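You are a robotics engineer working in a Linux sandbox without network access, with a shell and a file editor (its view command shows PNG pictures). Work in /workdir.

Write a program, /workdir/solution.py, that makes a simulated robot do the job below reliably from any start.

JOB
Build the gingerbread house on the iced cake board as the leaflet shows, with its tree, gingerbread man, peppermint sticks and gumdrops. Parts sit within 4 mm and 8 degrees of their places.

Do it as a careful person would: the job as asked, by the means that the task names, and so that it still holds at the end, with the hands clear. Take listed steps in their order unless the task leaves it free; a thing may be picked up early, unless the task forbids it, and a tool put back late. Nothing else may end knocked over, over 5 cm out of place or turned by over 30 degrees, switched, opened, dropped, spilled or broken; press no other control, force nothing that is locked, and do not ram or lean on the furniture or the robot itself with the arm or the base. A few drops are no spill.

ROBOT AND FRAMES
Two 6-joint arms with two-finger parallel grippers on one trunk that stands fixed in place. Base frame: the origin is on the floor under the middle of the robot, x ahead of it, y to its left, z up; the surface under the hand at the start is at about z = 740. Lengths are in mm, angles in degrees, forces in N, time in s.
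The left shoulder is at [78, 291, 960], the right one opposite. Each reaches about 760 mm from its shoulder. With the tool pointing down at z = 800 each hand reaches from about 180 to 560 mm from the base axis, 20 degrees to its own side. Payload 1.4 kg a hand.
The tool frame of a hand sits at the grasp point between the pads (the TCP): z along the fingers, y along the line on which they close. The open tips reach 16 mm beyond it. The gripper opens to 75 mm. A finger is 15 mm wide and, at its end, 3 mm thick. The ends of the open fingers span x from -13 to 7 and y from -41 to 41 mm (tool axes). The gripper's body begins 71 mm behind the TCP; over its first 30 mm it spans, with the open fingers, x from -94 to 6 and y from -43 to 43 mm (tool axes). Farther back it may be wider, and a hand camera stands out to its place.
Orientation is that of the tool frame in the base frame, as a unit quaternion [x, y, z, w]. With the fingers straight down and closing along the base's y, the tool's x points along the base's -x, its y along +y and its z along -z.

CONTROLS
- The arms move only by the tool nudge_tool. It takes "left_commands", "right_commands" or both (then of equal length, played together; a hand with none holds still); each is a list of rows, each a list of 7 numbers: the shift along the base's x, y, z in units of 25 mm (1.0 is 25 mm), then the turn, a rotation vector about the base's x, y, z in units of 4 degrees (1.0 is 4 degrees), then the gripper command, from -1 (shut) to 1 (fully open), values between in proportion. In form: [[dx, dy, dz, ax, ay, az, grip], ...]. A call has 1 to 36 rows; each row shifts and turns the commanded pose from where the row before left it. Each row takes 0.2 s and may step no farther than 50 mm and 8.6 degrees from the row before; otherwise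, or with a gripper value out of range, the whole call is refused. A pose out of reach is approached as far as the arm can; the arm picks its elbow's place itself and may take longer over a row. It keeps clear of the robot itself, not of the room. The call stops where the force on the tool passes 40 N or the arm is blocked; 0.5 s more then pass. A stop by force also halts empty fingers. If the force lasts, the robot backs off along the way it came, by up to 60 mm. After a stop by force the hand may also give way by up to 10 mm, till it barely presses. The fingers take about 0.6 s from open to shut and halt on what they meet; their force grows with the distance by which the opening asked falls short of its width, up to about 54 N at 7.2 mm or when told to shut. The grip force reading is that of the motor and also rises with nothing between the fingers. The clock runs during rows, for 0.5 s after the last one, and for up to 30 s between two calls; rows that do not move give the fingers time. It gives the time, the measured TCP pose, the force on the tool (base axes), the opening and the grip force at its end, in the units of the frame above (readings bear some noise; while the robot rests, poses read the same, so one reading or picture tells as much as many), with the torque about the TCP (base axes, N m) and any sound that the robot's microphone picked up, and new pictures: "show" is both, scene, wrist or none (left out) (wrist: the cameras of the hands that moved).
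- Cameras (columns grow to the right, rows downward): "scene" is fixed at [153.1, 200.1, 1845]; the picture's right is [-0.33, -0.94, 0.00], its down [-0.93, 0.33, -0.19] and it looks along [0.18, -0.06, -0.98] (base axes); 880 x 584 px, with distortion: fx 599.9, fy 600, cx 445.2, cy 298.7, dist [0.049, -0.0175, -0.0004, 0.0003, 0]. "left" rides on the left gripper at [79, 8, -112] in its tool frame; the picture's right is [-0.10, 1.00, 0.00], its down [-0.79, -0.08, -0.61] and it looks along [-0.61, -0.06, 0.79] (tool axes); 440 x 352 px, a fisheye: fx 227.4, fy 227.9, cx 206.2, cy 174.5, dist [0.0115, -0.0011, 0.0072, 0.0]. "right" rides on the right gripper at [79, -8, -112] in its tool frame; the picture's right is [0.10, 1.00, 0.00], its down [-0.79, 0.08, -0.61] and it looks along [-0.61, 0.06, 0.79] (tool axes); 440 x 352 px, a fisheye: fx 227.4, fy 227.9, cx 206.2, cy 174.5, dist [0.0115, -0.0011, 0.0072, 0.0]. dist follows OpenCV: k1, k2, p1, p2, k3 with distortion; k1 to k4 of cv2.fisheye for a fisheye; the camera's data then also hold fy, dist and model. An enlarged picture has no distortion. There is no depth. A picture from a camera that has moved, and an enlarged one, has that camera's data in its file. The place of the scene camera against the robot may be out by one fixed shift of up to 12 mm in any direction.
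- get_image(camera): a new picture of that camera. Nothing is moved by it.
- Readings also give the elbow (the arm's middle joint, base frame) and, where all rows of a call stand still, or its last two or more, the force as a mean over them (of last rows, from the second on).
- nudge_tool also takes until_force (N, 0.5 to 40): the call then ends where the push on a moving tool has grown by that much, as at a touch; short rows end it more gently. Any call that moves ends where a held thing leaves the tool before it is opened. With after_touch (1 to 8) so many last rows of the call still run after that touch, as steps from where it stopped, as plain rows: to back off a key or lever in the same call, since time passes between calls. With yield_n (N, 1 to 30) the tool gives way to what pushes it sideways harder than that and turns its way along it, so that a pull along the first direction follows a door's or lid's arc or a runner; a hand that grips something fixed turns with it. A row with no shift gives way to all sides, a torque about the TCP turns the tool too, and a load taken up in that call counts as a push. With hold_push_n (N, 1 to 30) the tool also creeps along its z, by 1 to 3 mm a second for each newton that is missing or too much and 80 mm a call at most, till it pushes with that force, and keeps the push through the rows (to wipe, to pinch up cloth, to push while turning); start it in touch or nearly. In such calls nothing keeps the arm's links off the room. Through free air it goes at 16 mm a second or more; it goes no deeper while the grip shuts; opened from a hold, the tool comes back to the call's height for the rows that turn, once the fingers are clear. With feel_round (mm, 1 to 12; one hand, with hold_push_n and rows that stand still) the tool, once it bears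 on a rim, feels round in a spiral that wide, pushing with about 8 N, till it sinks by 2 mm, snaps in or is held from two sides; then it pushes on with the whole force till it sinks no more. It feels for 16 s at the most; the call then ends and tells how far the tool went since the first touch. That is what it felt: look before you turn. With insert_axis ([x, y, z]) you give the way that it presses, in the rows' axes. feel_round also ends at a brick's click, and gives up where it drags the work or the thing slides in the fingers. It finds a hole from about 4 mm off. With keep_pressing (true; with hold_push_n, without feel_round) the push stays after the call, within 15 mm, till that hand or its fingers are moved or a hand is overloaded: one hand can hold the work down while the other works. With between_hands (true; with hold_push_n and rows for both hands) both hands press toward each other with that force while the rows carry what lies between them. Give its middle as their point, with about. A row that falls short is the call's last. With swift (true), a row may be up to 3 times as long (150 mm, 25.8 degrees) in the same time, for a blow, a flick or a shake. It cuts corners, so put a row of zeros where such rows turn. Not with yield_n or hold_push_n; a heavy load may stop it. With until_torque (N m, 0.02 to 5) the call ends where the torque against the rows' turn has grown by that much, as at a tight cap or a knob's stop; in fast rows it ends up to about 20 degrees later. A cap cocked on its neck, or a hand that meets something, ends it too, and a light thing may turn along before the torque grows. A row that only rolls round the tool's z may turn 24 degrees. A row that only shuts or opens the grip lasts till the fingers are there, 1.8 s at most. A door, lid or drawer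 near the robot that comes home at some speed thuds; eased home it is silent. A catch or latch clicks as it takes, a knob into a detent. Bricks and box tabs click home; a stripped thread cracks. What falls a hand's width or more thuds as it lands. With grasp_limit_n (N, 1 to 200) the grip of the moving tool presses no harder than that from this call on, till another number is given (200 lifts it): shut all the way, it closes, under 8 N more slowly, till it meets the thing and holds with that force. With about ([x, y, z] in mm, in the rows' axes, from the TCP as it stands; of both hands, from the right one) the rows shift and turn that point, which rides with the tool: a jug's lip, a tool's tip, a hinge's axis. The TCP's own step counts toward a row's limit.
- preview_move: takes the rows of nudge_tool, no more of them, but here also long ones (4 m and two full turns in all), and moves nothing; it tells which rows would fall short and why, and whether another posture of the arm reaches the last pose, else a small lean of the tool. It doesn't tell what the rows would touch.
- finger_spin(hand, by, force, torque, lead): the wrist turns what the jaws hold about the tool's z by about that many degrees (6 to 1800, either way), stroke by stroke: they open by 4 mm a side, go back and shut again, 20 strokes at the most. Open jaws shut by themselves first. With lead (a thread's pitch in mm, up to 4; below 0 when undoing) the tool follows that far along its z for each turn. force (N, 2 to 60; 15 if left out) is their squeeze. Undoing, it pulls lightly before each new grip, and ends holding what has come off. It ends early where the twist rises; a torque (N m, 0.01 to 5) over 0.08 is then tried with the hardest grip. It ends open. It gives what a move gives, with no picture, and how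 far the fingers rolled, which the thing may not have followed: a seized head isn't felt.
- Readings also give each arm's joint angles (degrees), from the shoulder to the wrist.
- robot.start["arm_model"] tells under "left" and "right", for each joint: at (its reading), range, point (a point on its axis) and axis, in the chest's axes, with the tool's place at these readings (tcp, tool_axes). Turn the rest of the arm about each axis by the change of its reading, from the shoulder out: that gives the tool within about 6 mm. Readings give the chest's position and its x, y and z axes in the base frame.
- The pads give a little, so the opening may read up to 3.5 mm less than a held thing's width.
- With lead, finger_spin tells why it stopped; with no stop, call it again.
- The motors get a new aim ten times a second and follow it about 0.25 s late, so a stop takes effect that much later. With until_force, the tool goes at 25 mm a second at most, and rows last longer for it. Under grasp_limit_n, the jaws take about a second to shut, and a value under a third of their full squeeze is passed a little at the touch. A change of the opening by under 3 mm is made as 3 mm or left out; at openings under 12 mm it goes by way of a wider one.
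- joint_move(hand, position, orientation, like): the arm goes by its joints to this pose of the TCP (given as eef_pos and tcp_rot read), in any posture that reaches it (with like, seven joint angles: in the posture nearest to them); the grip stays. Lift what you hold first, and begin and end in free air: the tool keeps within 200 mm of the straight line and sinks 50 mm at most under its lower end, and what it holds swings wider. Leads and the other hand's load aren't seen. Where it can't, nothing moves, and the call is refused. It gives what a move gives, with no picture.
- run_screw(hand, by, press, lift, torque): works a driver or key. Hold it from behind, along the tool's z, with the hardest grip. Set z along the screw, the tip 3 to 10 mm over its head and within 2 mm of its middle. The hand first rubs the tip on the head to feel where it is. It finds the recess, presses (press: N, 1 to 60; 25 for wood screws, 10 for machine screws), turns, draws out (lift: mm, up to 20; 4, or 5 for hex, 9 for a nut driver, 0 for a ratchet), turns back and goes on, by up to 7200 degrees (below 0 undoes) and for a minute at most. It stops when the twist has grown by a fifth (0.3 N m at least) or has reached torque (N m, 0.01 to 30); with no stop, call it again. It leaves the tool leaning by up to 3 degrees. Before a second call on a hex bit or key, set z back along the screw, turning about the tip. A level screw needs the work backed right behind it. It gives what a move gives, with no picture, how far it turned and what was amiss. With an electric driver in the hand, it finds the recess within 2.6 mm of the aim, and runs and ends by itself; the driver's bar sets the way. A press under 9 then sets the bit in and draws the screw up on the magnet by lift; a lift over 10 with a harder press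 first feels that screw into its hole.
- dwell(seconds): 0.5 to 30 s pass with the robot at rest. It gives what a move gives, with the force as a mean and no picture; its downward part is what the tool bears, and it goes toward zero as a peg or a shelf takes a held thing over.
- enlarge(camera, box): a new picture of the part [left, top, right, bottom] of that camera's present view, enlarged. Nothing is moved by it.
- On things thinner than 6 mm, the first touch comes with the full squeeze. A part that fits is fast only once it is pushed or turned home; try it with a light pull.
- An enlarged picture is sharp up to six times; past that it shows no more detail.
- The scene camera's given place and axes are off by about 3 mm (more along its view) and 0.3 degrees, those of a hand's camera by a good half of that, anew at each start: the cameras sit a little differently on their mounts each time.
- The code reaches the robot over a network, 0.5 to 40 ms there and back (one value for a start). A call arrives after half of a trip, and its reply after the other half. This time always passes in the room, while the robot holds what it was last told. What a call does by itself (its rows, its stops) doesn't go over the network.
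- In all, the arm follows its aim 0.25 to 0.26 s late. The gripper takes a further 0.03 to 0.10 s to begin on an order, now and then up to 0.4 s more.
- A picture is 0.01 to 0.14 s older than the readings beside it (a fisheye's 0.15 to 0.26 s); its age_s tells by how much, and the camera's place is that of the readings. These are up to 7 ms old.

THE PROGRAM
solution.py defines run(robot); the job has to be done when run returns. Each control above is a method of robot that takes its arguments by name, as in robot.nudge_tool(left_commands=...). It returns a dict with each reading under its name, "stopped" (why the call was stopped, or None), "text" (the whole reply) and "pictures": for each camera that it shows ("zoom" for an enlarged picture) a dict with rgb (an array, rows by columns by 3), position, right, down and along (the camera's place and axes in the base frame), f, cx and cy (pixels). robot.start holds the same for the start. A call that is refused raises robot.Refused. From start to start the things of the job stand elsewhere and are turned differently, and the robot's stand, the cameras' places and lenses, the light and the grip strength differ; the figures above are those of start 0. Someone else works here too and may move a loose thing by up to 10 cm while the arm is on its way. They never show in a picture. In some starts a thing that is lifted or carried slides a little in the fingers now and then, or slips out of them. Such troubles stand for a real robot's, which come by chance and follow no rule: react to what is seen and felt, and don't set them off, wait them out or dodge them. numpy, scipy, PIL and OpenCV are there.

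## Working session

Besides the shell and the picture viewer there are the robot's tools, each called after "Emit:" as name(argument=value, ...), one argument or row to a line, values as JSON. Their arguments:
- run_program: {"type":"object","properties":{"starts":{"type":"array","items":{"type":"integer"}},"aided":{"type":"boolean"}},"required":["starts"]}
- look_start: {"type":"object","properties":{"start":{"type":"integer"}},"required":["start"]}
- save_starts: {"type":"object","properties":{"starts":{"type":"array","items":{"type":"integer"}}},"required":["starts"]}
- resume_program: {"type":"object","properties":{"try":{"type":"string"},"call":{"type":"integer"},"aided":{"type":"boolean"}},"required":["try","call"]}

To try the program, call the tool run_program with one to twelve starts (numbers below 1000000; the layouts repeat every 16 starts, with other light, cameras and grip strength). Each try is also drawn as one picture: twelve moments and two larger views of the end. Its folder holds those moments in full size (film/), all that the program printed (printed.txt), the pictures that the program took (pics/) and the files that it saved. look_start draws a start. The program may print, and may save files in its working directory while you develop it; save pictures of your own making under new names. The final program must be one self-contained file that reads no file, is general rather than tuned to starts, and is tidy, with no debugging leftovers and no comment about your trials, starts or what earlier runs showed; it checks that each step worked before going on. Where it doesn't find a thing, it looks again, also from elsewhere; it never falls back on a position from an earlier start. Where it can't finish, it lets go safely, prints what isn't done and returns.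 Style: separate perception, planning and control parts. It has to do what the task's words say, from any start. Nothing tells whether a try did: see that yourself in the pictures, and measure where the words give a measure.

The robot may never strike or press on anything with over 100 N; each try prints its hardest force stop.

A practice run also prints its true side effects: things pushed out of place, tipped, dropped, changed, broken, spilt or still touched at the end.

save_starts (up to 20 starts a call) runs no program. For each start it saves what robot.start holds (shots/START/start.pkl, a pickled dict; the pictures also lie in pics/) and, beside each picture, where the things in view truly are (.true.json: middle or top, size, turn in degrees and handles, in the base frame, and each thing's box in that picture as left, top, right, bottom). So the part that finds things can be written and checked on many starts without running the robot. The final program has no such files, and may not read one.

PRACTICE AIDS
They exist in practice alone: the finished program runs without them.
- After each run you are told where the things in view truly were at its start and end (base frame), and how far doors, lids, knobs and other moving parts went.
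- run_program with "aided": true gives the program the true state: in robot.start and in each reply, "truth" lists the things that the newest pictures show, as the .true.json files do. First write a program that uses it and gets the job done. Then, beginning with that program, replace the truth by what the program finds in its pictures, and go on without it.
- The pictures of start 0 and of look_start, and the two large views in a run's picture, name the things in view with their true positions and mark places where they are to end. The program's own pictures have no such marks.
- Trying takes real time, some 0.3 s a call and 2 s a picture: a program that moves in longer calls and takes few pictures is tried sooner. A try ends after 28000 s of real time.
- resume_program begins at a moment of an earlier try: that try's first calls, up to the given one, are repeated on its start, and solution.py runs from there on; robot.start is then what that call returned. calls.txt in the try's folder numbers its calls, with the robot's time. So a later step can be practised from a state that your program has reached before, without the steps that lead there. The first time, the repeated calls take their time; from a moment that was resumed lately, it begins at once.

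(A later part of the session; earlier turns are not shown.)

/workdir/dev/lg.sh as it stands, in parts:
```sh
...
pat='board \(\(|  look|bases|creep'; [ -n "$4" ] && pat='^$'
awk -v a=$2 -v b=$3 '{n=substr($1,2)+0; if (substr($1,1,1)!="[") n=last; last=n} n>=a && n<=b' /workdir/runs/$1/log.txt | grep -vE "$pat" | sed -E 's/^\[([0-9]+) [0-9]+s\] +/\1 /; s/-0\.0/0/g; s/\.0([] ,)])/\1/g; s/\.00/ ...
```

Emit:
run_program(
  starts=[32,33,34,35,36,40,41,42,45,46],
  aided=true,
)

```text
start 32: the program ran to its end; ended at 712 s after 559 calls; force stops 0; side effects: ginger roof0 is still touched; picture: runs/029_start32/film.png
truly, at the start (base frame, mm): iced cake board middle [421.0, 13.0, 752.0], turned 173.0 degrees; gingerbread wall middle [360.0, 250.0, 779.0], turned -95.0 degrees; doorway gable middle [463.0, 241.0, 801.0], turned -95.0 degrees; tree half middle [487.0, 419.0, 789.0], turned -97.0 degrees; gingerbread roof middle [351.0, -426.0, 752.0], turned -160.0 degrees; gingerbread wall middle [411.0, 246.0, 779.0], turned -95.0 degrees; window gable middle [515.0, 237.0, 801.0], turned -95.0 degrees; tree half middle [539.0, 412.0, 789.0], turned -97.0 degrees; gingerbread roof middle [395.0, -206.0, 752.0], turned 1.0 degrees; gingerbread door cookie middle [384.0, 432.0, 773.0], turned -97.0 degrees; gingerbread man middle [436.0, 426.0, 778.0], turned -97.0 degrees; gingerbread chimney middle [479.0, -453.0, 763.0], turned -34.0 degrees; peppermint stick middle [478.0, -202.0, 775.0], turned -91.0 degrees; peppermint stick middle [478.0, -242.0, 775.0], turned -91.0 degrees; red gumdrop middle [288.0, -185.0, 750.0], turned -28.0 degrees; green gumdrop middle [467.0, -304.0, 750.0], turned -119.0 degrees
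truly, at the end (base frame, mm): iced cake board middle [426.0, 13.0, 752.0], turned 173.0 degrees; gingerbread wall middle [411.0, -6.0, 780.0], turned -97.0 degrees; doorway gable middle [460.0, 37.0, 802.0], turned -7.0 degrees; tree half middle [487.0, 419.0, 789.0], turned -97.0 degrees; gingerbread roof middle [414.0, -3.0, 841.0], turned 174.0 degrees; gingerbread wall middle [495.0, -16.0, 780.0], turned -97.0 degrees; window gable middle [450.0, -58.0, 801.0], turned -7.0 degrees; tree half middle [539.0, 412.0, 789.0], turned -97.0 degrees; gingerbread roof middle [395.0, -206.0, 752.0], turned 1.0 degrees; gingerbread door cookie middle [481.0, 55.0, 775.0], turned -97.0 degrees; gingerbread man middle [436.0, 425.0, 778.0], turned -97.0 degrees; gingerbread chimney middle [479.0, -453.0, 763.0], turned -34.0 degrees; peppermint stick middle [478.0, -202.0, 775.0], turned -91.0 degrees; peppermint stick middle [478.0, -242.0, 775.0], turned -91.0 degrees; red gumdrop middle [288.0, -185.0, 750.0], turned -28.0 degrees; green gumdrop middle [467.0, -304.0, 750.0], turned -119.0 degrees
CRASH <run_path>.Trouble: the roof does not go all the way down

start 33: the program ran to its end; ended at 495 s after 278 calls; force stops 0; side effects: ginger door broken; picture: runs/029_start33/film.png
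truly, at the start (base frame, mm): iced cake board middle [377.0, 40.0, 752.0], turned -180.0 degrees; gingerbread wall middle [242.0, 285.0, 779.0], turned -100.0 degrees; doorway gable middle [345.0, 267.0, 801.0], turned -100.0 degrees; tree half middle [346.0, 465.0, 789.0], turned -98.0 degrees; gingerbread roof middle [294.0, -177.0, 752.0], turned -2.0 degrees; gingerbread wall middle [294.0, 276.0, 779.0], turned -100.0 degrees; window gable middle [396.0, 258.0, 801.0], turned -100.0 degrees; tree half middle [398.0, 458.0, 789.0], turned -98.0 degrees; gingerbread roof middle [415.0, -214.0, 752.0], turned -8.0 degrees; gingerbread door cookie middle [243.0, 479.0, 773.0], turned -98.0 degrees; gingerbread man middle [295.0, 472.0, 778.0], turned -98.0 degrees; gingerbread chimney middle [509.0, -389.0, 763.0], turned -37.0 degrees; peppermint stick middle [516.0, -195.0, 775.0], turned -92.0 degrees; peppermint stick middle [515.0, -235.0, 775.0], turned -92.0 degrees; red gumdrop middle [506.0, -110.0, 750.0], turned 9.0 degrees; green gumdrop middle [360.0, -387.0, 750.0], turned -98.0 degrees
truly, at the end (base frame, mm): iced cake board middle [377.0, 40.0, 752.0], turned -180.0 degrees; gingerbread wall middle [362.0, 19.0, 781.0], turned 90.0 degrees; doorway gable middle [345.0, 267.0, 801.0], turned -100.0 degrees; tree half middle [346.0, 465.0, 789.0], turned -98.0 degrees; gingerbread roof middle [294.0, -177.0, 752.0], turned -2.0 degrees; gingerbread wall middle [448.0, 19.0, 781.0], turned 90.0 degrees; window gable middle [396.0, 258.0, 801.0], turned -100.0 degrees; tree half middle [398.0, 458.0, 789.0], turned -98.0 degrees; gingerbread roof middle [415.0, -214.0, 752.0], turned -8.0 degrees; gingerbread door cookie middle [10750.0,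 10250.0, -59975.0], turned -98.0 degrees; gingerbread man middle [295.0, 472.0, 778.0], turned -98.0 degrees; gingerbread chimney middle [509.0, -389.0, 763.0], turned -37.0 degrees; peppermint stick middle [516.0, -195.0, 775.0], turned -92.0 degrees; peppermint stick middle [515.0, -235.0, 775.0], turned -92.0 degrees; red gumdrop middle [506.0, -110.0, 750.0], turned 9.0 degrees; green gumdrop middle [360.0, -387.0, 750.0], turned -98.0 degrees
CRASH <run_path>.Trouble: the door cannot be taken

start 34: the program ran to its end; ended at 481 s after 310 calls; force stops 0; side effects: ginger gable1 is still touched; picture: runs/029_start34/film.png
truly, at the start (base frame, mm): iced cake board middle [460.0, 23.0, 752.0], turned 4.0 degrees; gingerbread wall middle [389.0, 242.0, 779.0], turned -92.0 degrees; doorway gable middle [492.0, 238.0, 801.0], turned -92.0 degrees; tree half middle [513.0, 378.0, 789.0], turned -97.0 degrees; gingerbread roof middle [377.0, -241.0, 752.0], turned -19.0 degrees; gingerbread wall middle [441.0, 240.0, 779.0], turned -92.0 degrees; window gable middle [544.0, 236.0, 801.0], turned -92.0 degrees; tree half middle [564.0, 372.0, 789.0], turned -97.0 degrees; gingerbread roof middle [496.0, -276.0, 752.0], turned -1.0 degrees; gingerbread door cookie middle [409.0, 390.0, 773.0], turned -97.0 degrees; gingerbread man middle [461.0, 384.0, 778.0], turned -97.0 degrees; gingerbread chimney middle [432.0, -455.0, 763.0], turned -170.0 degrees; peppermint stick middle [603.0, -210.0, 775.0], turned -122.0 degrees; peppermint stick middle [582.0, -245.0, 775.0], turned -122.0 degrees; red gumdrop middle [583.0, -318.0, 750.0], turned -6.0 degrees; green gumdrop middle [449.0, -126.0, 750.0], turned 146.0 degrees
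truly, at the end (base frame, mm): iced cake board middle [461.0, 23.0, 752.0], turned 4.0 degrees; gingerbread wall middle [372.0, 40.0, 776.0], turned -86.0 degrees; doorway gable middle [493.0, 238.0, 801.0], turned -92.0 degrees; tree half middle [513.0, 378.0, 789.0], turned -97.0 degrees; gingerbread roof middle [377.0, -241.0, 752.0], turned -19.0 degrees; gingerbread wall middle [446.0, 50.0, 776.0], turned -89.0 degrees; window gable middle [420.0, 92.0, 817.0], turned 7.0 degrees; tree half middle [565.0, 372.0, 789.0], turned -97.0 degrees; gingerbread roof middle [496.0, -276.0, 752.0], turned -1.0 degrees; gingerbread door cookie middle [415.0, -30.0, 775.0], turned -85.0 degrees; gingerbread man middle [462.0, 384.0, 778.0], turned -97.0 degrees; peppermint stick middle [603.0, -210.0, 775.0], turned -122.0 degrees; peppermint stick middle [582.0, -245.0, 775.0], turned -122.0 degrees; red gumdrop middle [583.0, -318.0, 750.0], turned -6.0 degrees; green gumdrop middle [449.0, -126.0, 750.0], turned 146.0 degrees; yellow gumdrop middle [524.0, -154.0, 750.0], turned -43.0 degrees
CRASH <run_path>.Trouble: the window gable does not go all the way down

start 35: the program ran to its end; ended at 733 s after 541 calls; force stops 0; side effects: ginger roof1 is still touched; picture: runs/029_start35/film.png
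truly, at the start (base frame, mm): iced cake board middle [440.0, 10.0, 752.0], turned 19.0 degrees; gingerbread wall middle [350.0, 251.0, 779.0], turned -92.0 degrees; doorway gable middle [454.0, 247.0, 801.0], turned -92.0 degrees; tree half middle [511.0, 416.0, 789.0], turned -88.0 degrees; gingerbread roof middle [310.0, -223.0, 752.0], turned -5.0 degrees; gingerbread wall middle [402.0, 249.0, 779.0], turned -92.0 degrees; window gable middle [506.0, 245.0, 801.0], turned -92.0 degrees; tree half middle [563.0, 417.0, 789.0], turned -88.0 degrees; gingerbread roof middle [450.0, -230.0, 752.0], turned 12.0 degrees; gingerbread door cookie middle [407.0, 413.0, 773.0], turned -88.0 degrees; gingerbread man middle [459.0, 414.0, 778.0], turned -88.0 degrees; gingerbread chimney middle [367.0, -375.0, 763.0], turned 1.0 degrees; peppermint stick middle [573.0, -220.0, 775.0], turned -78.0 degrees; peppermint stick middle [582.0, -259.0, 775.0], turned -78.0 degrees; red gumdrop middle [455.0, -343.0, 750.0], turned 17.0 degrees; green gumdrop middle [474.0, -429.0, 750.0], turned -95.0 degrees
truly, at the end (base frame, mm): iced cake board middle [442.0, 11.0, 752.0], turned 19.0 degrees; gingerbread wall middle [452.0, 37.0, 780.0], turned -71.0 degrees; doorway gable middle [429.0, -22.0, 800.0], turned 19.0 degrees; tree half middle [510.0, 416.0, 789.0], turned -88.0 degrees; gingerbread roof middle [454.0, 36.0, 837.0], turned 19.0 degrees; gingerbread wall middle [371.0, 9.0, 780.0], turned -71.0 degrees; window gable middle [398.0, 68.0, 801.0], turned 19.0 degrees; tree half middle [562.0, 417.0, 789.0], turned -88.0 degrees; gingerbread roof middle [372.0, 9.0, 841.0], turned 19.0 degrees; gingerbread door cookie middle [411.0, -51.0, 775.0], turned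 -71.0 degrees; gingerbread man middle [458.0, 414.0, 778.0], turned -88.0 degrees; gingerbread chimney middle [367.0, -375.0, 763.0], turned 1.0 degrees; peppermint stick middle [573.0, -220.0, 775.0], turned -78.0 degrees; peppermint stick middle [582.0, -259.0, 775.0], turned -78.0 degrees; red gumdrop middle [455.0, -343.0, 750.0], turned 17.0 degrees; green gumdrop middle [474.0, -429.0, 750.0], turned -95.0 degrees
CRASH <run_path>.Trouble: the roof does not go all the way down

start 36: the program ran to its end; ended at 781 s after 528 calls; force stops 0; side effects: ginger roof0 is still touched; picture: runs/029_start36/film.png
truly, at the start (base frame, mm): iced cake board middle [311.0, 23.0, 752.0], turned -1.0 degrees; gingerbread wall middle [186.0, 248.0, 779.0], turned -89.0 degrees; doorway gable middle [290.0, 249.0, 801.0], turned -89.0 degrees; tree half middle [400.0, 388.0, 789.0], turned -93.0 degrees; gingerbread roof middle [213.0, -225.0, 752.0], turned -7.0 degrees; gingerbread wall middle [238.0, 248.0, 779.0], turned -89.0 degrees; window gable middle [342.0, 250.0, 801.0], turned -89.0 degrees; tree half middle [452.0, 386.0, 789.0], turned -93.0 degrees; gingerbread roof middle [302.0, -438.0, 752.0], turned -22.0 degrees; gingerbread door cookie middle [296.0, 394.0, 773.0], turned -93.0 degrees; gingerbread man middle [348.0, 391.0, 778.0], turned -93.0 degrees; gingerbread chimney middle [410.0, -316.0, 763.0], turned -163.0 degrees; peppermint stick middle [414.0, -139.0, 775.0], turned -124.0 degrees; peppermint stick middle [392.0, -173.0, 775.0], turned -124.0 degrees; red gumdrop middle [404.0, -257.0, 750.0], turned 30.0 degrees; green gumdrop middle [333.0, -306.0, 750.0], turned 132.0 degrees
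truly, at the end (base frame, mm): iced cake board middle [311.0, 23.0, 752.0], turned -1.0 degrees; gingerbread wall middle [329.0, 44.0, 781.0], turned 88.0 degrees; doorway gable middle [286.0, -2.0, 801.0], turned -1.0 degrees; tree half middle [400.0, 388.0, 789.0], turned -93.0 degrees; gingerbread roof middle [245.0, 43.0, 842.0], turned -1.0 degrees; gingerbread wall middle [243.0, 46.0, 780.0], turned -92.0 degrees; window gable middle [290.0, 93.0, 800.0], turned -1.0 degrees; tree half middle [452.0, 386.0, 789.0], turned -93.0 degrees; gingerbread roof middle [330.0, 46.0, 837.0], turned -2.0 degrees; gingerbread door cookie middle [261.0, -25.0, 775.0], turned -91.0 degrees; gingerbread man middle [348.0, 391.0, 778.0], turned -93.0 degrees; gingerbread chimney middle [410.0, -316.0, 763.0], turned -163.0 degrees; peppermint stick middle [414.0, -139.0, 775.0], turned -124.0 degrees; peppermint stick middle [392.0, -173.0, 775.0], turned -124.0 degrees; red gumdrop middle [404.0, -257.0, 750.0], turned 30.0 degrees; green gumdrop middle [333.0, -306.0, 750.0], turned 132.0 degrees
CRASH <run_path>.Trouble: the roof does not go all the way down

start 40: the program ran to its end; ended at 867 s after 711 calls; force stops 0; side effects: ginger roof0 is still touched; picture: runs/029_start40/film.png
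truly, at the start (base frame, mm): iced cake board middle [475.0, 57.0, 752.0], turned -83.0 degrees; gingerbread wall middle [289.0, 300.0, 779.0], turned -88.0 degrees; doorway gable middle [393.0, 304.0, 801.0], turned -88.0 degrees; tree half middle [453.0, 462.0, 789.0], turned -81.0 degrees; gingerbread roof middle [334.0, -385.0, 752.0], turned -74.0 degrees; gingerbread wall middle [341.0, 302.0, 779.0], turned -88.0 degrees; window gable middle [445.0, 306.0, 801.0], turned -88.0 degrees; tree half middle [504.0, 470.0, 789.0], turned -81.0 degrees; gingerbread roof middle [361.0, -184.0, 752.0], turned -25.0 degrees; gingerbread door cookie middle [350.0, 445.0, 773.0], turned -81.0 degrees; gingerbread man middle [402.0, 453.0, 778.0], turned -81.0 degrees; gingerbread chimney middle [494.0, -429.0, 763.0], turned 134.0 degrees; peppermint stick middle [487.0, -195.0, 775.0], turned -98.0 degrees; peppermint stick middle [482.0, -235.0, 775.0], turned -98.0 degrees; red gumdrop middle [470.0, -301.0, 750.0], turned 57.0 degrees; green gumdrop middle [553.0, -253.0, 750.0], turned -32.0 degrees
truly, at the end (base frame, mm): iced cake board middle [475.0, 57.0, 752.0], turned -83.0 degrees; gingerbread wall middle [489.0, 131.0, 781.0], turned 6.0 degrees; doorway gable middle [445.0, 83.0, 803.0], turned -84.0 degrees; tree half middle [453.0, 462.0, 789.0], turned -81.0 degrees; gingerbread roof middle [497.0, 42.0, 850.0], turned 97.0 degrees; gingerbread wall middle [498.0, 45.0, 781.0], turned 6.0 degrees; window gable middle [542.0, 94.0, 803.0], turned -84.0 degrees; tree half middle [504.0, 470.0, 789.0], turned -81.0 degrees; gingerbread roof middle [361.0, -184.0, 752.0], turned -25.0 degrees; gingerbread door cookie middle [420.0, 101.0, 775.0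], turned -173.0 degrees; gingerbread man middle [401.0, 453.0, 778.0], turned -81.0 degrees; gingerbread chimney middle [494.0, -429.0, 763.0], turned 134.0 degrees; peppermint stick middle [487.0, -195.0, 775.0], turned -98.0 degrees; peppermint stick middle [482.0, -235.0, 775.0], turned -98.0 degrees; red gumdrop middle [470.0, -301.0, 750.0], turned 57.0 degrees; green gumdrop middle [553.0, -253.0, 750.0], turned -32.0 degrees
CRASH <run_path>.Trouble: the roof does not go into its place

start 41: the program ran to its end; ended at 843 s after 706 calls; force stops 0; side effects: ginger roof0 is still touched; picture: runs/029_start41/film.png
truly, at the start (base frame, mm): iced cake board middle [415.0, -12.0, 752.0], turned -3.0 degrees; gingerbread wall middle [314.0, 256.0, 779.0], turned -90.0 degrees; doorway gable middle [418.0, 255.0, 801.0], turned -90.0 degrees; tree half middle [411.0, 423.0, 789.0], turned -96.0 degrees; gingerbread roof middle [310.0, -224.0, 752.0], turned -8.0 degrees; gingerbread wall middle [366.0, 255.0, 779.0], turned -90.0 degrees; window gable middle [470.0, 255.0, 801.0], turned -90.0 degrees; tree half middle [463.0, 418.0, 789.0], turned -96.0 degrees; gingerbread roof middle [424.0, -212.0, 752.0], turned 3.0 degrees; gingerbread door cookie middle [308.0, 433.0, 773.0], turned -96.0 degrees; gingerbread man middle [360.0, 428.0, 778.0], turned -96.0 degrees; gingerbread chimney middle [517.0, -424.0, 763.0], turned -160.0 degrees; peppermint stick middle [580.0, -261.0, 775.0], turned -85.0 degrees; peppermint stick middle [583.0, -301.0, 775.0], turned -85.0 degrees; red gumdrop middle [464.0, -402.0, 750.0], turned -82.0 degrees; green gumdrop middle [503.0, -224.0, 750.0], turned 8.0 degrees
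truly, at the end (base frame, mm): iced cake board middle [416.0, -12.0, 752.0], turned -3.0 degrees; gingerbread wall middle [435.0, 9.0, 780.0], turned -93.0 degrees; doorway gable middle [391.0, -35.0, 801.0], turned -3.0 degrees; tree half middle [411.0, 423.0, 789.0], turned -96.0 degrees; gingerbread roof middle [348.0, 17.0, 844.0], turned -3.0 degrees; gingerbread wall middle [349.0, 14.0, 780.0], turned -93.0 degrees; window gable middle [397.0, 60.0, 800.0], turned -4.0 degrees; tree half middle [463.0, 418.0, 789.0], turned -96.0 degrees; gingerbread roof middle [437.0, 12.0, 837.0], turned -4.0 degrees; gingerbread door cookie middle [364.0, -58.0, 775.0], turned -93.0 degrees; gingerbread man middle [360.0, 428.0, 778.0], turned -96.0 degrees; gingerbread chimney middle [517.0, -424.0, 763.0], turned -160.0 degrees; peppermint stick middle [580.0, -261.0, 775.0], turned -85.0 degrees; peppermint stick middle [583.0, -301.0, 775.0], turned -85.0 degrees; red gumdrop middle [464.0, -402.0, 750.0], turned -82.0 degrees; green gumdrop middle [503.0, -224.0, 750.0], turned 8.0 degrees
CRASH <run_path>.Trouble: the roof does not go all the way down

start 42: the program ran to its end; ended at 970 s after 790 calls; force stops 0; side effects: ginger roof0 broken; ginger roof0 is still touched; picture: runs/029_start42/film.png
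truly, at the start (base frame, mm): iced cake board middle [420.0, 118.0, 752.0], turned 89.0 degrees; gingerbread wall middle [245.0, 344.0, 779.0], turned -88.0 degrees; doorway gable middle [349.0, 348.0, 801.0], turned -88.0 degrees; tree half middle [396.0, 506.0, 789.0], turned -123.0 degrees; gingerbread roof middle [283.0, -249.0, 752.0], turned 176.0 degrees; gingerbread wall middle [297.0, 346.0, 779.0], turned -88.0 degrees; window gable middle [401.0, 350.0, 801.0], turned -88.0 degrees; tree half middle [439.0, 477.0, 789.0], turned -123.0 degrees; gingerbread roof middle [398.0, -147.0, 752.0], turned 4.0 degrees; gingerbread door cookie middle [308.0, 563.0, 773.0], turned -123.0 degrees; gingerbread man middle [352.0, 534.0, 778.0], turned -123.0 degrees; gingerbread chimney middle [493.0, -321.0, 763.0], turned 81.0 degrees; peppermint stick middle [510.0, -75.0, 775.0], turned -92.0 degrees; peppermint stick middle [509.0, -115.0, 775.0], turned -92.0 degrees; red gumdrop middle [273.0, -113.0, 750.0], turned -62.0 degrees; green gumdrop middle [243.0, 69.0, 750.0], turned -86.0 degrees
truly, at the end (base frame, mm): iced cake board middle [420.0, 118.0, 752.0], turned 89.0 degrees; gingerbread wall middle [397.0, 48.0, 781.0], turned 178.0 degrees; doorway gable middle [446.0, 91.0, 803.0], turned 89.0 degrees; tree half middle [396.0, 506.0, 789.0], turned -123.0 degrees; gingerbread roof middle [397.0, 45.0, 852.0], turned -92.0 degrees; gingerbread wall middle [399.0, 134.0, 781.0], turned 178.0 degrees; window gable middle [351.0, 94.0, 803.0], turned 89.0 degrees; tree half middle [439.0, 477.0, 789.0], turned -123.0 degrees; gingerbread roof middle [401.0, 134.0, 839.0], turned 88.0 degrees; gingerbread door cookie middle [469.0, 68.0, 775.0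], turned 179.0 degrees; gingerbread man middle [352.0, 534.0, 778.0], turned -123.0 degrees; gingerbread chimney middle [493.0, -321.0, 763.0], turned 81.0 degrees; peppermint stick middle [510.0, -75.0, 775.0], turned -92.0 degrees; peppermint stick middle [509.0, -115.0, 775.0], turned -92.0 degrees; red gumdrop middle [273.0, -113.0, 750.0], turned -62.0 degrees; green gumdrop middle [243.0, 69.0, 750.0], turned -86.0 degrees
CRASH <run_path>.Trouble: the roof does not go into its place

start 45: the program ran to its end; ended at 842 s after 661 calls; force stops 0; side effects: ginger roof1 is still touched; ginger roof1 does not stay where it was left; picture: runs/029_start45/film.png
truly, at the start (base frame, mm): iced cake board middle [425.0, 20.0, 752.0], turned 8.0 degrees; gingerbread wall middle [343.0, 247.0, 779.0], turned -94.0 degrees; doorway gable middle [447.0, 240.0, 801.0], turned -94.0 degrees; tree half middle [424.0, 438.0, 789.0], turned -61.0 degrees; gingerbread roof middle [340.0, -295.0, 752.0], turned -177.0 degrees; gingerbread wall middle [395.0, 243.0, 779.0], turned -94.0 degrees; window gable middle [499.0, 236.0, 801.0], turned -94.0 degrees; tree half middle [470.0, 463.0, 789.0], turned -61.0 degrees; gingerbread roof middle [465.0, -230.0, 752.0], turned 18.0 degrees; gingerbread door cookie middle [333.0, 388.0, 773.0], turned -61.0 degrees; gingerbread man middle [379.0, 413.0, 778.0], turned -61.0 degrees; gingerbread chimney middle [376.0, -408.0, 763.0], turned -13.0 degrees; peppermint stick middle [563.0, -243.0, 775.0], turned -92.0 degrees; peppermint stick middle [561.0, -283.0, 775.0], turned -92.0 degrees; red gumdrop middle [507.0, -347.0, 750.0], turned -174.0 degrees; green gumdrop middle [559.0, -185.0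, 750.0], turned 89.0 degrees
truly, at the end (base frame, mm): iced cake board middle [444.0, 22.0, 752.0], turned 7.0 degrees; gingerbread wall middle [459.0, 45.0, 780.0], turned -83.0 degrees; doorway gable middle [425.0, -8.0, 801.0], turned 8.0 degrees; tree half middle [425.0, 438.0, 789.0], turned -61.0 degrees; gingerbread roof middle [461.0, 44.0, 836.0], turned -173.0 degrees; gingerbread wall middle [374.0, 34.0, 780.0], turned -83.0 degrees; window gable middle [413.0, 88.0, 800.0], turned 8.0 degrees; tree half middle [471.0, 463.0, 789.0], turned -61.0 degrees; gingerbread roof middle [373.0, 37.0, 845.0], turned 7.0 degrees; gingerbread door cookie middle [402.0, -33.0, 775.0], turned -82.0 degrees; gingerbread man middle [379.0, 413.0, 778.0], turned -61.0 degrees; gingerbread chimney middle [376.0, -408.0, 763.0], turned -13.0 degrees; peppermint stick middle [563.0, -243.0, 775.0], turned -92.0 degrees; peppermint stick middle [561.0, -283.0, 775.0], turned -92.0 degrees; red gumdrop middle [507.0, -347.0, 750.0], turned -174.0 degrees; green gumdrop middle [559.0, -185.0, 750.0], turned 89.0 degrees
CRASH <run_path>.Trouble: the roof does not go all the way down

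start 46: the program ran to its end; ended at 814 s after 645 calls; force stops 0; side effects: ginger roof1 is still touched; picture: runs/029_start46/film.png
truly, at the start (base frame, mm): iced cake board middle [479.0, 54.0, 752.0], turned -98.0 degrees; gingerbread wall middle [307.0, 290.0, 779.0], turned -90.0 degrees; doorway gable middle [411.0, 290.0, 801.0], turned -90.0 degrees; tree half middle [437.0, 478.0, 789.0], turned -88.0 degrees; gingerbread roof middle [326.0, -285.0, 752.0], turned -7.0 degrees; gingerbread wall middle [359.0, 290.0, 779.0], turned -90.0 degrees; window gable middle [463.0, 290.0, 801.0], turned -90.0 degrees; tree half middle [489.0, 480.0, 789.0], turned -88.0 degrees; gingerbread roof middle [468.0, -183.0, 752.0], turned 6.0 degrees; gingerbread door cookie middle [333.0, 475.0, 773.0], turned -88.0 degrees; gingerbread man middle [385.0, 476.0, 778.0], turned -88.0 degrees; gingerbread chimney middle [429.0, -335.0, 763.0], turned 54.0 degrees; peppermint stick middle [580.0, -168.0, 775.0], turned -105.0 degrees; peppermint stick middle [570.0, -207.0, 775.0], turned -105.0 degrees; red gumdrop middle [374.0, -151.0, 750.0], turned 134.0 degrees; green gumdrop middle [303.0, -167.0, 750.0], turned 35.0 degrees
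truly, at the end (base frame, mm): iced cake board middle [479.0, 54.0, 752.0], turned -98.0 degrees; gingerbread wall middle [511.0, 120.0, 781.0], turned -7.0 degrees; doorway gable middle [459.0, 81.0, 802.0], turned 81.0 degrees; tree half middle [437.0, 478.0, 789.0], turned -88.0 degrees; gingerbread roof middle [503.0, 33.0, 838.0], turned 83.0 degrees; gingerbread wall middle [499.0, 35.0, 781.0], turned 172.0 degrees; window gable middle [554.0, 70.0, 802.0], turned -98.0 degrees; tree half middle [489.0, 480.0, 789.0], turned -88.0 degrees; gingerbread roof middle [517.0, 117.0, 844.0], turned 84.0 degrees; gingerbread door cookie middle [437.0, 109.0, 775.0], turned 172.0 degrees; gingerbread man middle [385.0, 476.0, 778.0], turned -88.0 degrees; gingerbread chimney middle [429.0, -335.0, 763.0], turned 54.0 degrees; peppermint stick middle [580.0, -168.0, 775.0], turned -105.0 degrees; peppermint stick middle [570.0, -207.0, 775.0], turned -105.0 degrees; red gumdrop middle [374.0, -151.0, 750.0], turned 134.0 degrees; green gumdrop middle [303.0, -167.0, 750.0], turned 35.0 degrees
CRASH <run_path>.Trouble: the roof does not go all the way down
```

```bash
cd /workdir; for d in runs/029_*; do echo "== $d"; grep -E "SET|JAM|LOST|TROUBLE|INTERR|RESYNC|Error|Trouble" $d/log.txt | sed -E 's/-0\.0/0/g; s/\.0([] ,)])/\1/g; s/ +/ /g' | cut -c1-130; done
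```

```text
== runs/029_start32
[127 250s] SET wall [-0.1 -1.3 -0.5 -1.2 0 0.4] TRUE ([0.1 -0.7 0],1,0)
[184 317s] SET wall [0.1 -0.6 -0.3 -0.4 -0.2 0.1] TRUE ([-0.3 -0.7 0],0,0)
[238 382s] SET door [0.6 0.1 -0.3 0.1 0 -0.8] TRUE ([0.8 -0.4 0],0,0)
[324 473s] SET window gable [1.9 -0.7 -0.3 -0.8 0.1 -0.2] TRUE ([0 1.5 -0.5],1,0)
[416 560s] SET doorway gable [0.4 0.7 -0.7 0.5 0.4 0.1] TRUE ([-1.7 0.6 -0.5],1,2)
[454 622s] JAM [0 0] [8.5 9.8 6.1 7.4]
[487 650s] JAM [0 0] [7.6 8.9 7.9 9.1]
[504 665s] JAM [0 1.2] [8.1 3.2 8.2 3.4]
[526 684s] JAM [0 -1.2] [8.1 8.9 8.1 8.8]
 raise Trouble(f"the {self.part.name} does not go all the way down")
<run_path>.Trouble: the roof does not go all the way down
== runs/029_start33
[131 258s] SET wall [0.2 0.3 -0.6 0.3 0.1 -1] TRUE ([1.3 1 0],0,0)
[184 339s] SET wall [-0.1 -0.1 -0.2 0.4 0.3 0] TRUE ([1.4 0.3 0],0,0)
[197 360s] INTERRUPTED left stopped in row 3 (left hand): the held thing left the tool; the commanded pose is now the measured one
[197 360s] TROUBLE stopped in row 3 (left hand): the held thing left the tool; the commanded pose is now the measured one
[211 380s] LOST lost sight of the narrow rack
[227 408s] LOST lost sight of the narrow rack
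[243 435s] LOST lost sight of the narrow rack
[259 462s] LOST lost sight of the narrow rack
[275 488s] LOST lost sight of the narrow rack
 raise Trouble(f"the {steps[0].name} cannot be taken")
<run_path>.Trouble: the door cannot be taken
== runs/029_start34
[133 262s] SET wall [-0.4 -2.4 -15.2 8.6 -1.2 -2.7] TRUE ([0.3 -15.2 -4],0,34)
[189 335s] SET wall [0.9 1.1 -2.6 0.2 -0.8 0.1] TRUE ([0.4 1.4 0],0,0)
[242 404s] SET door [0.6 -0.2 -0.1 -0.2 0.4 -1.7] TRUE ([0.6 1.3 0],1,0)
 raise Trouble(f"the {self.part.name} does not go all the way down")
<run_path>.Trouble: the window gable does not go all the way down
== runs/029_start35
[134 254s] SET wall [-0.1 0.4 -1.1 1.1 0.3 0.6] TRUE ([-0.2 0.4 0],0,0)
[188 314s] SET wall [0.1 0.2 -0.7 0.2 0.3 0.3] TRUE ([0 0.4 0],0,0)
[239 387s] SET door [-0.4 -0.3 -2.1 -1.3 0.8 -0.4] TRUE ([-0.6 0.4 0],0,0)
[316 465s] SET window gable [-0.3 -0.1 -2.5 0.1 0.3 -0.4] TRUE ([0.9 -0.7 -0.5],0,0)
[411 569s] SET doorway gable [-1.7 1.2 -1.4 -0.5 -0.1 0] TRUE ([-1.9 1.5 -0.5],0,0)
[450 634s] JAM [0 0] [2 12.9 -2.1 8.8]
[494 668s] SET roof [-0.3 -1.2 -1.5 0 0.3 -0.1] TRUE ([0 -1.9 -2.3],0,38)
 raise Trouble(f"the {self.part.name} does not go all the way down")
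<run_path>.Trouble: the roof does not go all the way down
== runs/029_start36
[132 266s] SET wall [-0.6 0.4 -3 0.3 -0.4 0.6] TRUE ([-0.4 1.6 0],0,0)
[159 346s] INTERRUPTED right None (right hand out of reach, approached as far as the arm can: row 22 (row 22: the arm would meet t
[160 346s] INTERRUPTED right None (right hand out of reach, approached as far as the arm can: row 1 (row 1: the arm would meet the
[161 347s] INTERRUPTED right None (right hand out of reach, approached as far as the arm can: row 1 (row 1: the arm would meet the
[192 373s] SET wall [0.2 0.7 -2 0.4 0.9 0.4] TRUE ([-0.1 0.1 0],0,0)
[245 442s] SET door [0.1 -0.5 -1.2 -0.4 -0.1 0.7] TRUE ([-0.3 0.7 0],0,0)
[321 512s] SET window gable [0.2 0.1 -2.2 -1.1 0.3 0.4] TRUE ([0.4 -1 -0.5],0,0)
[396 586s] SET doorway gable [1.4 2 -1.5 -0.3 0 0.2] TRUE ([2.1 1.4 -0.5],0,0)
[435 658s] JAM [0 0] [12.6 0.3 9.2 -3.1]
[478 693s] SET roof [1.5 2.8 -1.4 0.6 0.4 -0.6] TRUE ([1.9 1.9 -0.8],-1,38)
 raise Trouble(f"the {self.part.name} does not go all the way down")
<run_path>.Trouble: the roof does not go all the way down
== runs/029_start40
[131 260s] SET wall [0.1 -0.4 -0.7 0 0 0.4] TRUE ([-0.2 -2.1 0],0,0)
[182 325s] SET wall [-0.1 -1.2 -1 -1 0.2 0.4] TRUE ([0.3 -2.2 0],0,0)
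[235 397s] SET door [0.1 -1.6 -1 -1.1 0 0.3] TRUE ([0.2 0.5 0],0,0)
[339 497s] SET window gable [2.1 1.4 -1.4 0.6 -0.6 0.5] TRUE ([2.9 -0.9 -0.5],0,0)
[436 600s] SET doorway gable [0.9 -0.5 -0.1 -0.8 -0.8 0.6] TRUE ([1.3 0 -0.5],1,0)
[456 632s] RESYNC left [-0.6 1.1 -5.8 4.5 -0.8 -1.1]
[477 665s] JAM [0 0] [9.5 8.6 9.1 8.2]
[497 683s] JAM [0 0] [9.7 8.6 8.9 7.8]
[518 702s] JAM [0 1.2] [11.8 3.1 6.9 -1.8]
[543 725s] JAM [0 -1.2] [8.9 7.6 8.6 7.3]
[565 745s] JAM [0 0.6] [3.6 8.9 2.9 8.2]
[585 762s] JAM [0 -0.6] [12.4 9.7 10.9 8.2]
[602 776s] JAM [0 2.2] [10.9 8.6 10.2 8]
[624 794s] JAM [0 -2.2] [0 7.3 -1.1 6.2]
[648 813s] JAM [0 0] [3.5 6.4 4.6 7.5]
[670 831s] JAM [0 0] [3.9 6.6 5.6 8.2]
[706 863s] JAM [0 1.2] [9.9 7 10 7]
 raise Trouble(f"the {self.part.name} does not go into its place")
<run_path>.Trouble: the roof does not go into its place
== runs/029_start41
[132 248s] SET wall [0.1 -1 -1 -0.8 -0.1 0.2] TRUE ([0 0.7 0],0,0)
[186 312s] SET wall [0.2 -1.4 -0.8 -1.5 0 0.6] TRUE ([0.5 0.2 0],1,0)
[242 384s] SET door [0 -0.4 -1.2 -0.7 0.1 -1.8] TRUE ([-0.5 0.3 0],0,0)
[318 456s] SET window gable [1.1 2.5 -1.2 1 0.3 0.6] TRUE ([0.9 0.1 -0.5],0,1)
[416 548s] SET doorway gable [-0.7 1.1 -2 -0.4 0.2 -0.2] TRUE ([-1.1 1.3 -0.5],0,0)
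[482 632s] SET roof [1 2.1 -1.5 1 0.7 -0.9] TRUE ([1.2 1.4 -1.3],-1,38)
[530 695s] JAM [0 0] [8.6 7.9 8.3 7.6]
[558 719s] JAM [0 0] [8.3 7.1 8.5 7.3]
[576 735s] JAM [0 1.2] [7.9 3.6 8.3 4.1]
[596 751s] JAM [0 -1.2] [7.2 7.1 7.7 7.6]
[616 769s] JAM [0 0.6] [7.1 7.7 7.6 8.2]
[635 784s] JAM [0 -0.6] [2.2 6.7 4.9 9.4]
[655 801s] JAM [0 2.2] [7.3 7 7.1 6.8]
[673 816s] JAM [0 -2.2] [3 7.5 2.9 7.4]
 raise Trouble(f"the {self.part.name} does not go all the way down")
<run_path>.Trouble: the roof does not go all the way down
== runs/029_start42
[132 258s] SET wall [0.4 -0.7 -0.4 0 0.1 0] TRUE ([-0.1 -0.9 0],0,0)
[185 332s] SET wall [0 0.2 -0.7 0.4 0.1 -0.3] TRUE ([0.4 -1.6 0],0,0)
[238 395s] SET door [-0.7 0.1 -1 -0.4 0.4 0.1] TRUE ([0.3 -0.7 0],0,0)
[318 485s] SET window gable [0.5 -0.3 -1.4 0.2 0.1 0.3] TRUE ([1.4 -1 -0.5],0,0)
[406 573s] SET doorway gable [-0.1 -0.4 -1.3 -0.2 0.2 0.3] TRUE ([0.1 -0.7 -0.5],1,1)
[445 639s] JAM [0 0] [1.8 12.2 -2 8.5]
[470 661s] JAM [0 0] [1.4 12.3 -1.8 9.1]
[511 696s] SET roof [0.7 0.1 -1 -0.3 0.4 0.6] TRUE ([1.1 -0.1 -1.4],0,38)
[547 748s] JAM [0 0] [9.1 8.2 8.9 8]
[568 767s] JAM [0 0] [8.5 7.7 8.2 7.4]
[602 801s] JAM [0 1.2] [9.1 8.1 9.1 8]
[623 820s] JAM [0 -1.2] [3.3 8.3 3.1 8.1]
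[647 841s] JAM [0 0.6] [3.5 8.7 3.1 8.3]
[671 862s] JAM [0 -0.6] [4.3 7.4 3.6 6.8]
[694 882s] JAM [0 2.2] [8.7 -0.1 9.9 1.1]
[714 901s] JAM [0 -2.2] [9.3 8.3 9.5 8.5]
[735 921s] JAM [0 0] [4.1 8.1 3.8 7.9]
[762 945s] JAM [0 0] [1.8 7.7 -0.2 5.7]
[786 966s] JAM [0 1.2] [9.3 8.3 9.7 8.7]
 raise Trouble(f"the {self.part.name} does not go into its place")
<run_path>.Trouble: the roof does not go into its place
== runs/029_start45
[131 249s] SET wall [0.8 0.5 0.2 0.6 0 -0.6] TRUE ([1.3 1.2 0],0,0)
[185 314s] SET wall [0.2 0.1 -0.3 -0.3 0.1 0.3] TRUE ([0.3 0.5 0],1,0)
[238 395s] SET door [0.5 -0.3 -0.4 -0.1 0 -0.6] TRUE ([0.6 1.5 0],1,0)
[240 402s] RESYNC left [-0.1 0 -3.5 3.5 -0.1 -0.5]
[313 466s] SET window gable [-0.4 0.2 -1.2 -0.3 0.4 -0.2] TRUE ([0.1 -0.9 -0.5],0,0)
[392 548s] SET doorway gable [1.4 0.6 -1.4 -0.1 0.2 0.2] TRUE ([1.7 -0.7 -0.5],0,0)
[448 626s] SET roof [1.7 -0.8 -0.7 -1 0.3 1.1] TRUE ([1.4 -2 -1.2],2,38)
[484 688s] JAM [0 0] [-1.4 9.4 2.1 12.9]
[506 706s] JAM [0 0] [1.1 8.5 5.2 12.7]
[537 734s] JAM [0 1.2] [10.1 3.5 8.6 2]
[560 755s] JAM [0 -1.2] [10.1 4.8 7.9 2.7]
[584 776s] JAM [0 0.6] [8.9 7.4 6.9 5.4]
[606 796s] JAM [0 -0.6] [10.4 1.1 8.4 -0.9]
 raise Trouble(f"the {self.part.name} does not go all the way down")
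<run_path>.Trouble: the roof does not go all the way down
== runs/029_start46
[126 254s] SET wall [0.2 -0.7 -0.3 -0.4 0.2 0.3] TRUE ([1 0.5 0],1,0)
[174 315s] SET wall [-0.9 -0.9 -1.2 -0.6 0.3 0.1] TRUE ([-2 -1.5 0],1,0)
[229 391s] SET door [-0.7 -0.8 -1 -1.1 0.1 -0.1] TRUE ([0.1 1.2 0],0,0)
[302 460s] JAM [0 0] [36.4 36.4 34.4 34.4]
[319 468s] JAM [0 0] [43.1 43.1 40.9 41]
[362 498s] SET window gable [2.2 0.7 -0.6 0.8 -0.3 0.1] TRUE ([2.6 -0.5 -0.5],0,0)
[444 586s] SET doorway gable [-0.3 -0.6 -2.6 0.7 0 0] TRUE ([-0.9 -0.7 -0.5],0,0)
[464 620s] RESYNC left [1.8 0.1 -0.8 0.6 0.6 0.9]
[496 661s] JAM [0 0] [2.5 6.9 4.3 8.7]
[521 682s] JAM [0 0] [1.1 7.2 -0.1 6]
[563 717s] SET roof [-0.7 -1.5 -0.7 -1.1 -0.2 -1.2] TRUE ([-1.3 -0.7 -1.2],-1,38)
[603 780s] JAM [0 0] [8.1 7.8 6.3 6]
 raise Trouble(f"the {self.part.name} does not go all the way down")
<run_path>.Trouble: the roof does not go all the way down
```

```bash
cd /workdir; ls; ls dev dev/src; wc -l dev/src/*
```

```text
dev
pics
runs
shots
solution.py
start0
dev:
base0.py
boardP.pkl
board_fit.py
build.py
calib.pkl
calib2.pkl
calib_fit.py
dbg.py
ed.py
fake.py
fingerP.pkl
finger_fit.py
fric.py
fz.py
jl.py
lg.sh
looks.py
partsP.pkl
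parts_param.py
plan_test.py
py
recorder.py
replay.py
rerun.py
shape.py
sheet.py
src
state.py
survey_test.py
tools.py
tr.py
truth.py
z13.pkl
z5.pkl
z6.pkl

dev/src:
a_geometry.py
b_kit.py
c_hand.py
d_vision.py
e_search.py
f_kinematics.py
g_arm.py
h_scene.py
i_space.py
j_plan.py
k_moves.py
l_handle.py
   188 dev/src/a_geometry.py
   146 dev/src/b_kit.py
    32 dev/src/c_hand.py
   254 dev/src/d_vision.py
   123 dev/src/e_search.py
    86 dev/src/f_kinematics.py
   235 dev/src/g_arm.py
   158 dev/src/h_scene.py
   173 dev/src/i_space.py
   121 dev/src/j_plan.py
   158 dev/src/k_moves.py
   336 dev/src/l_handle.py
  2010 total
```

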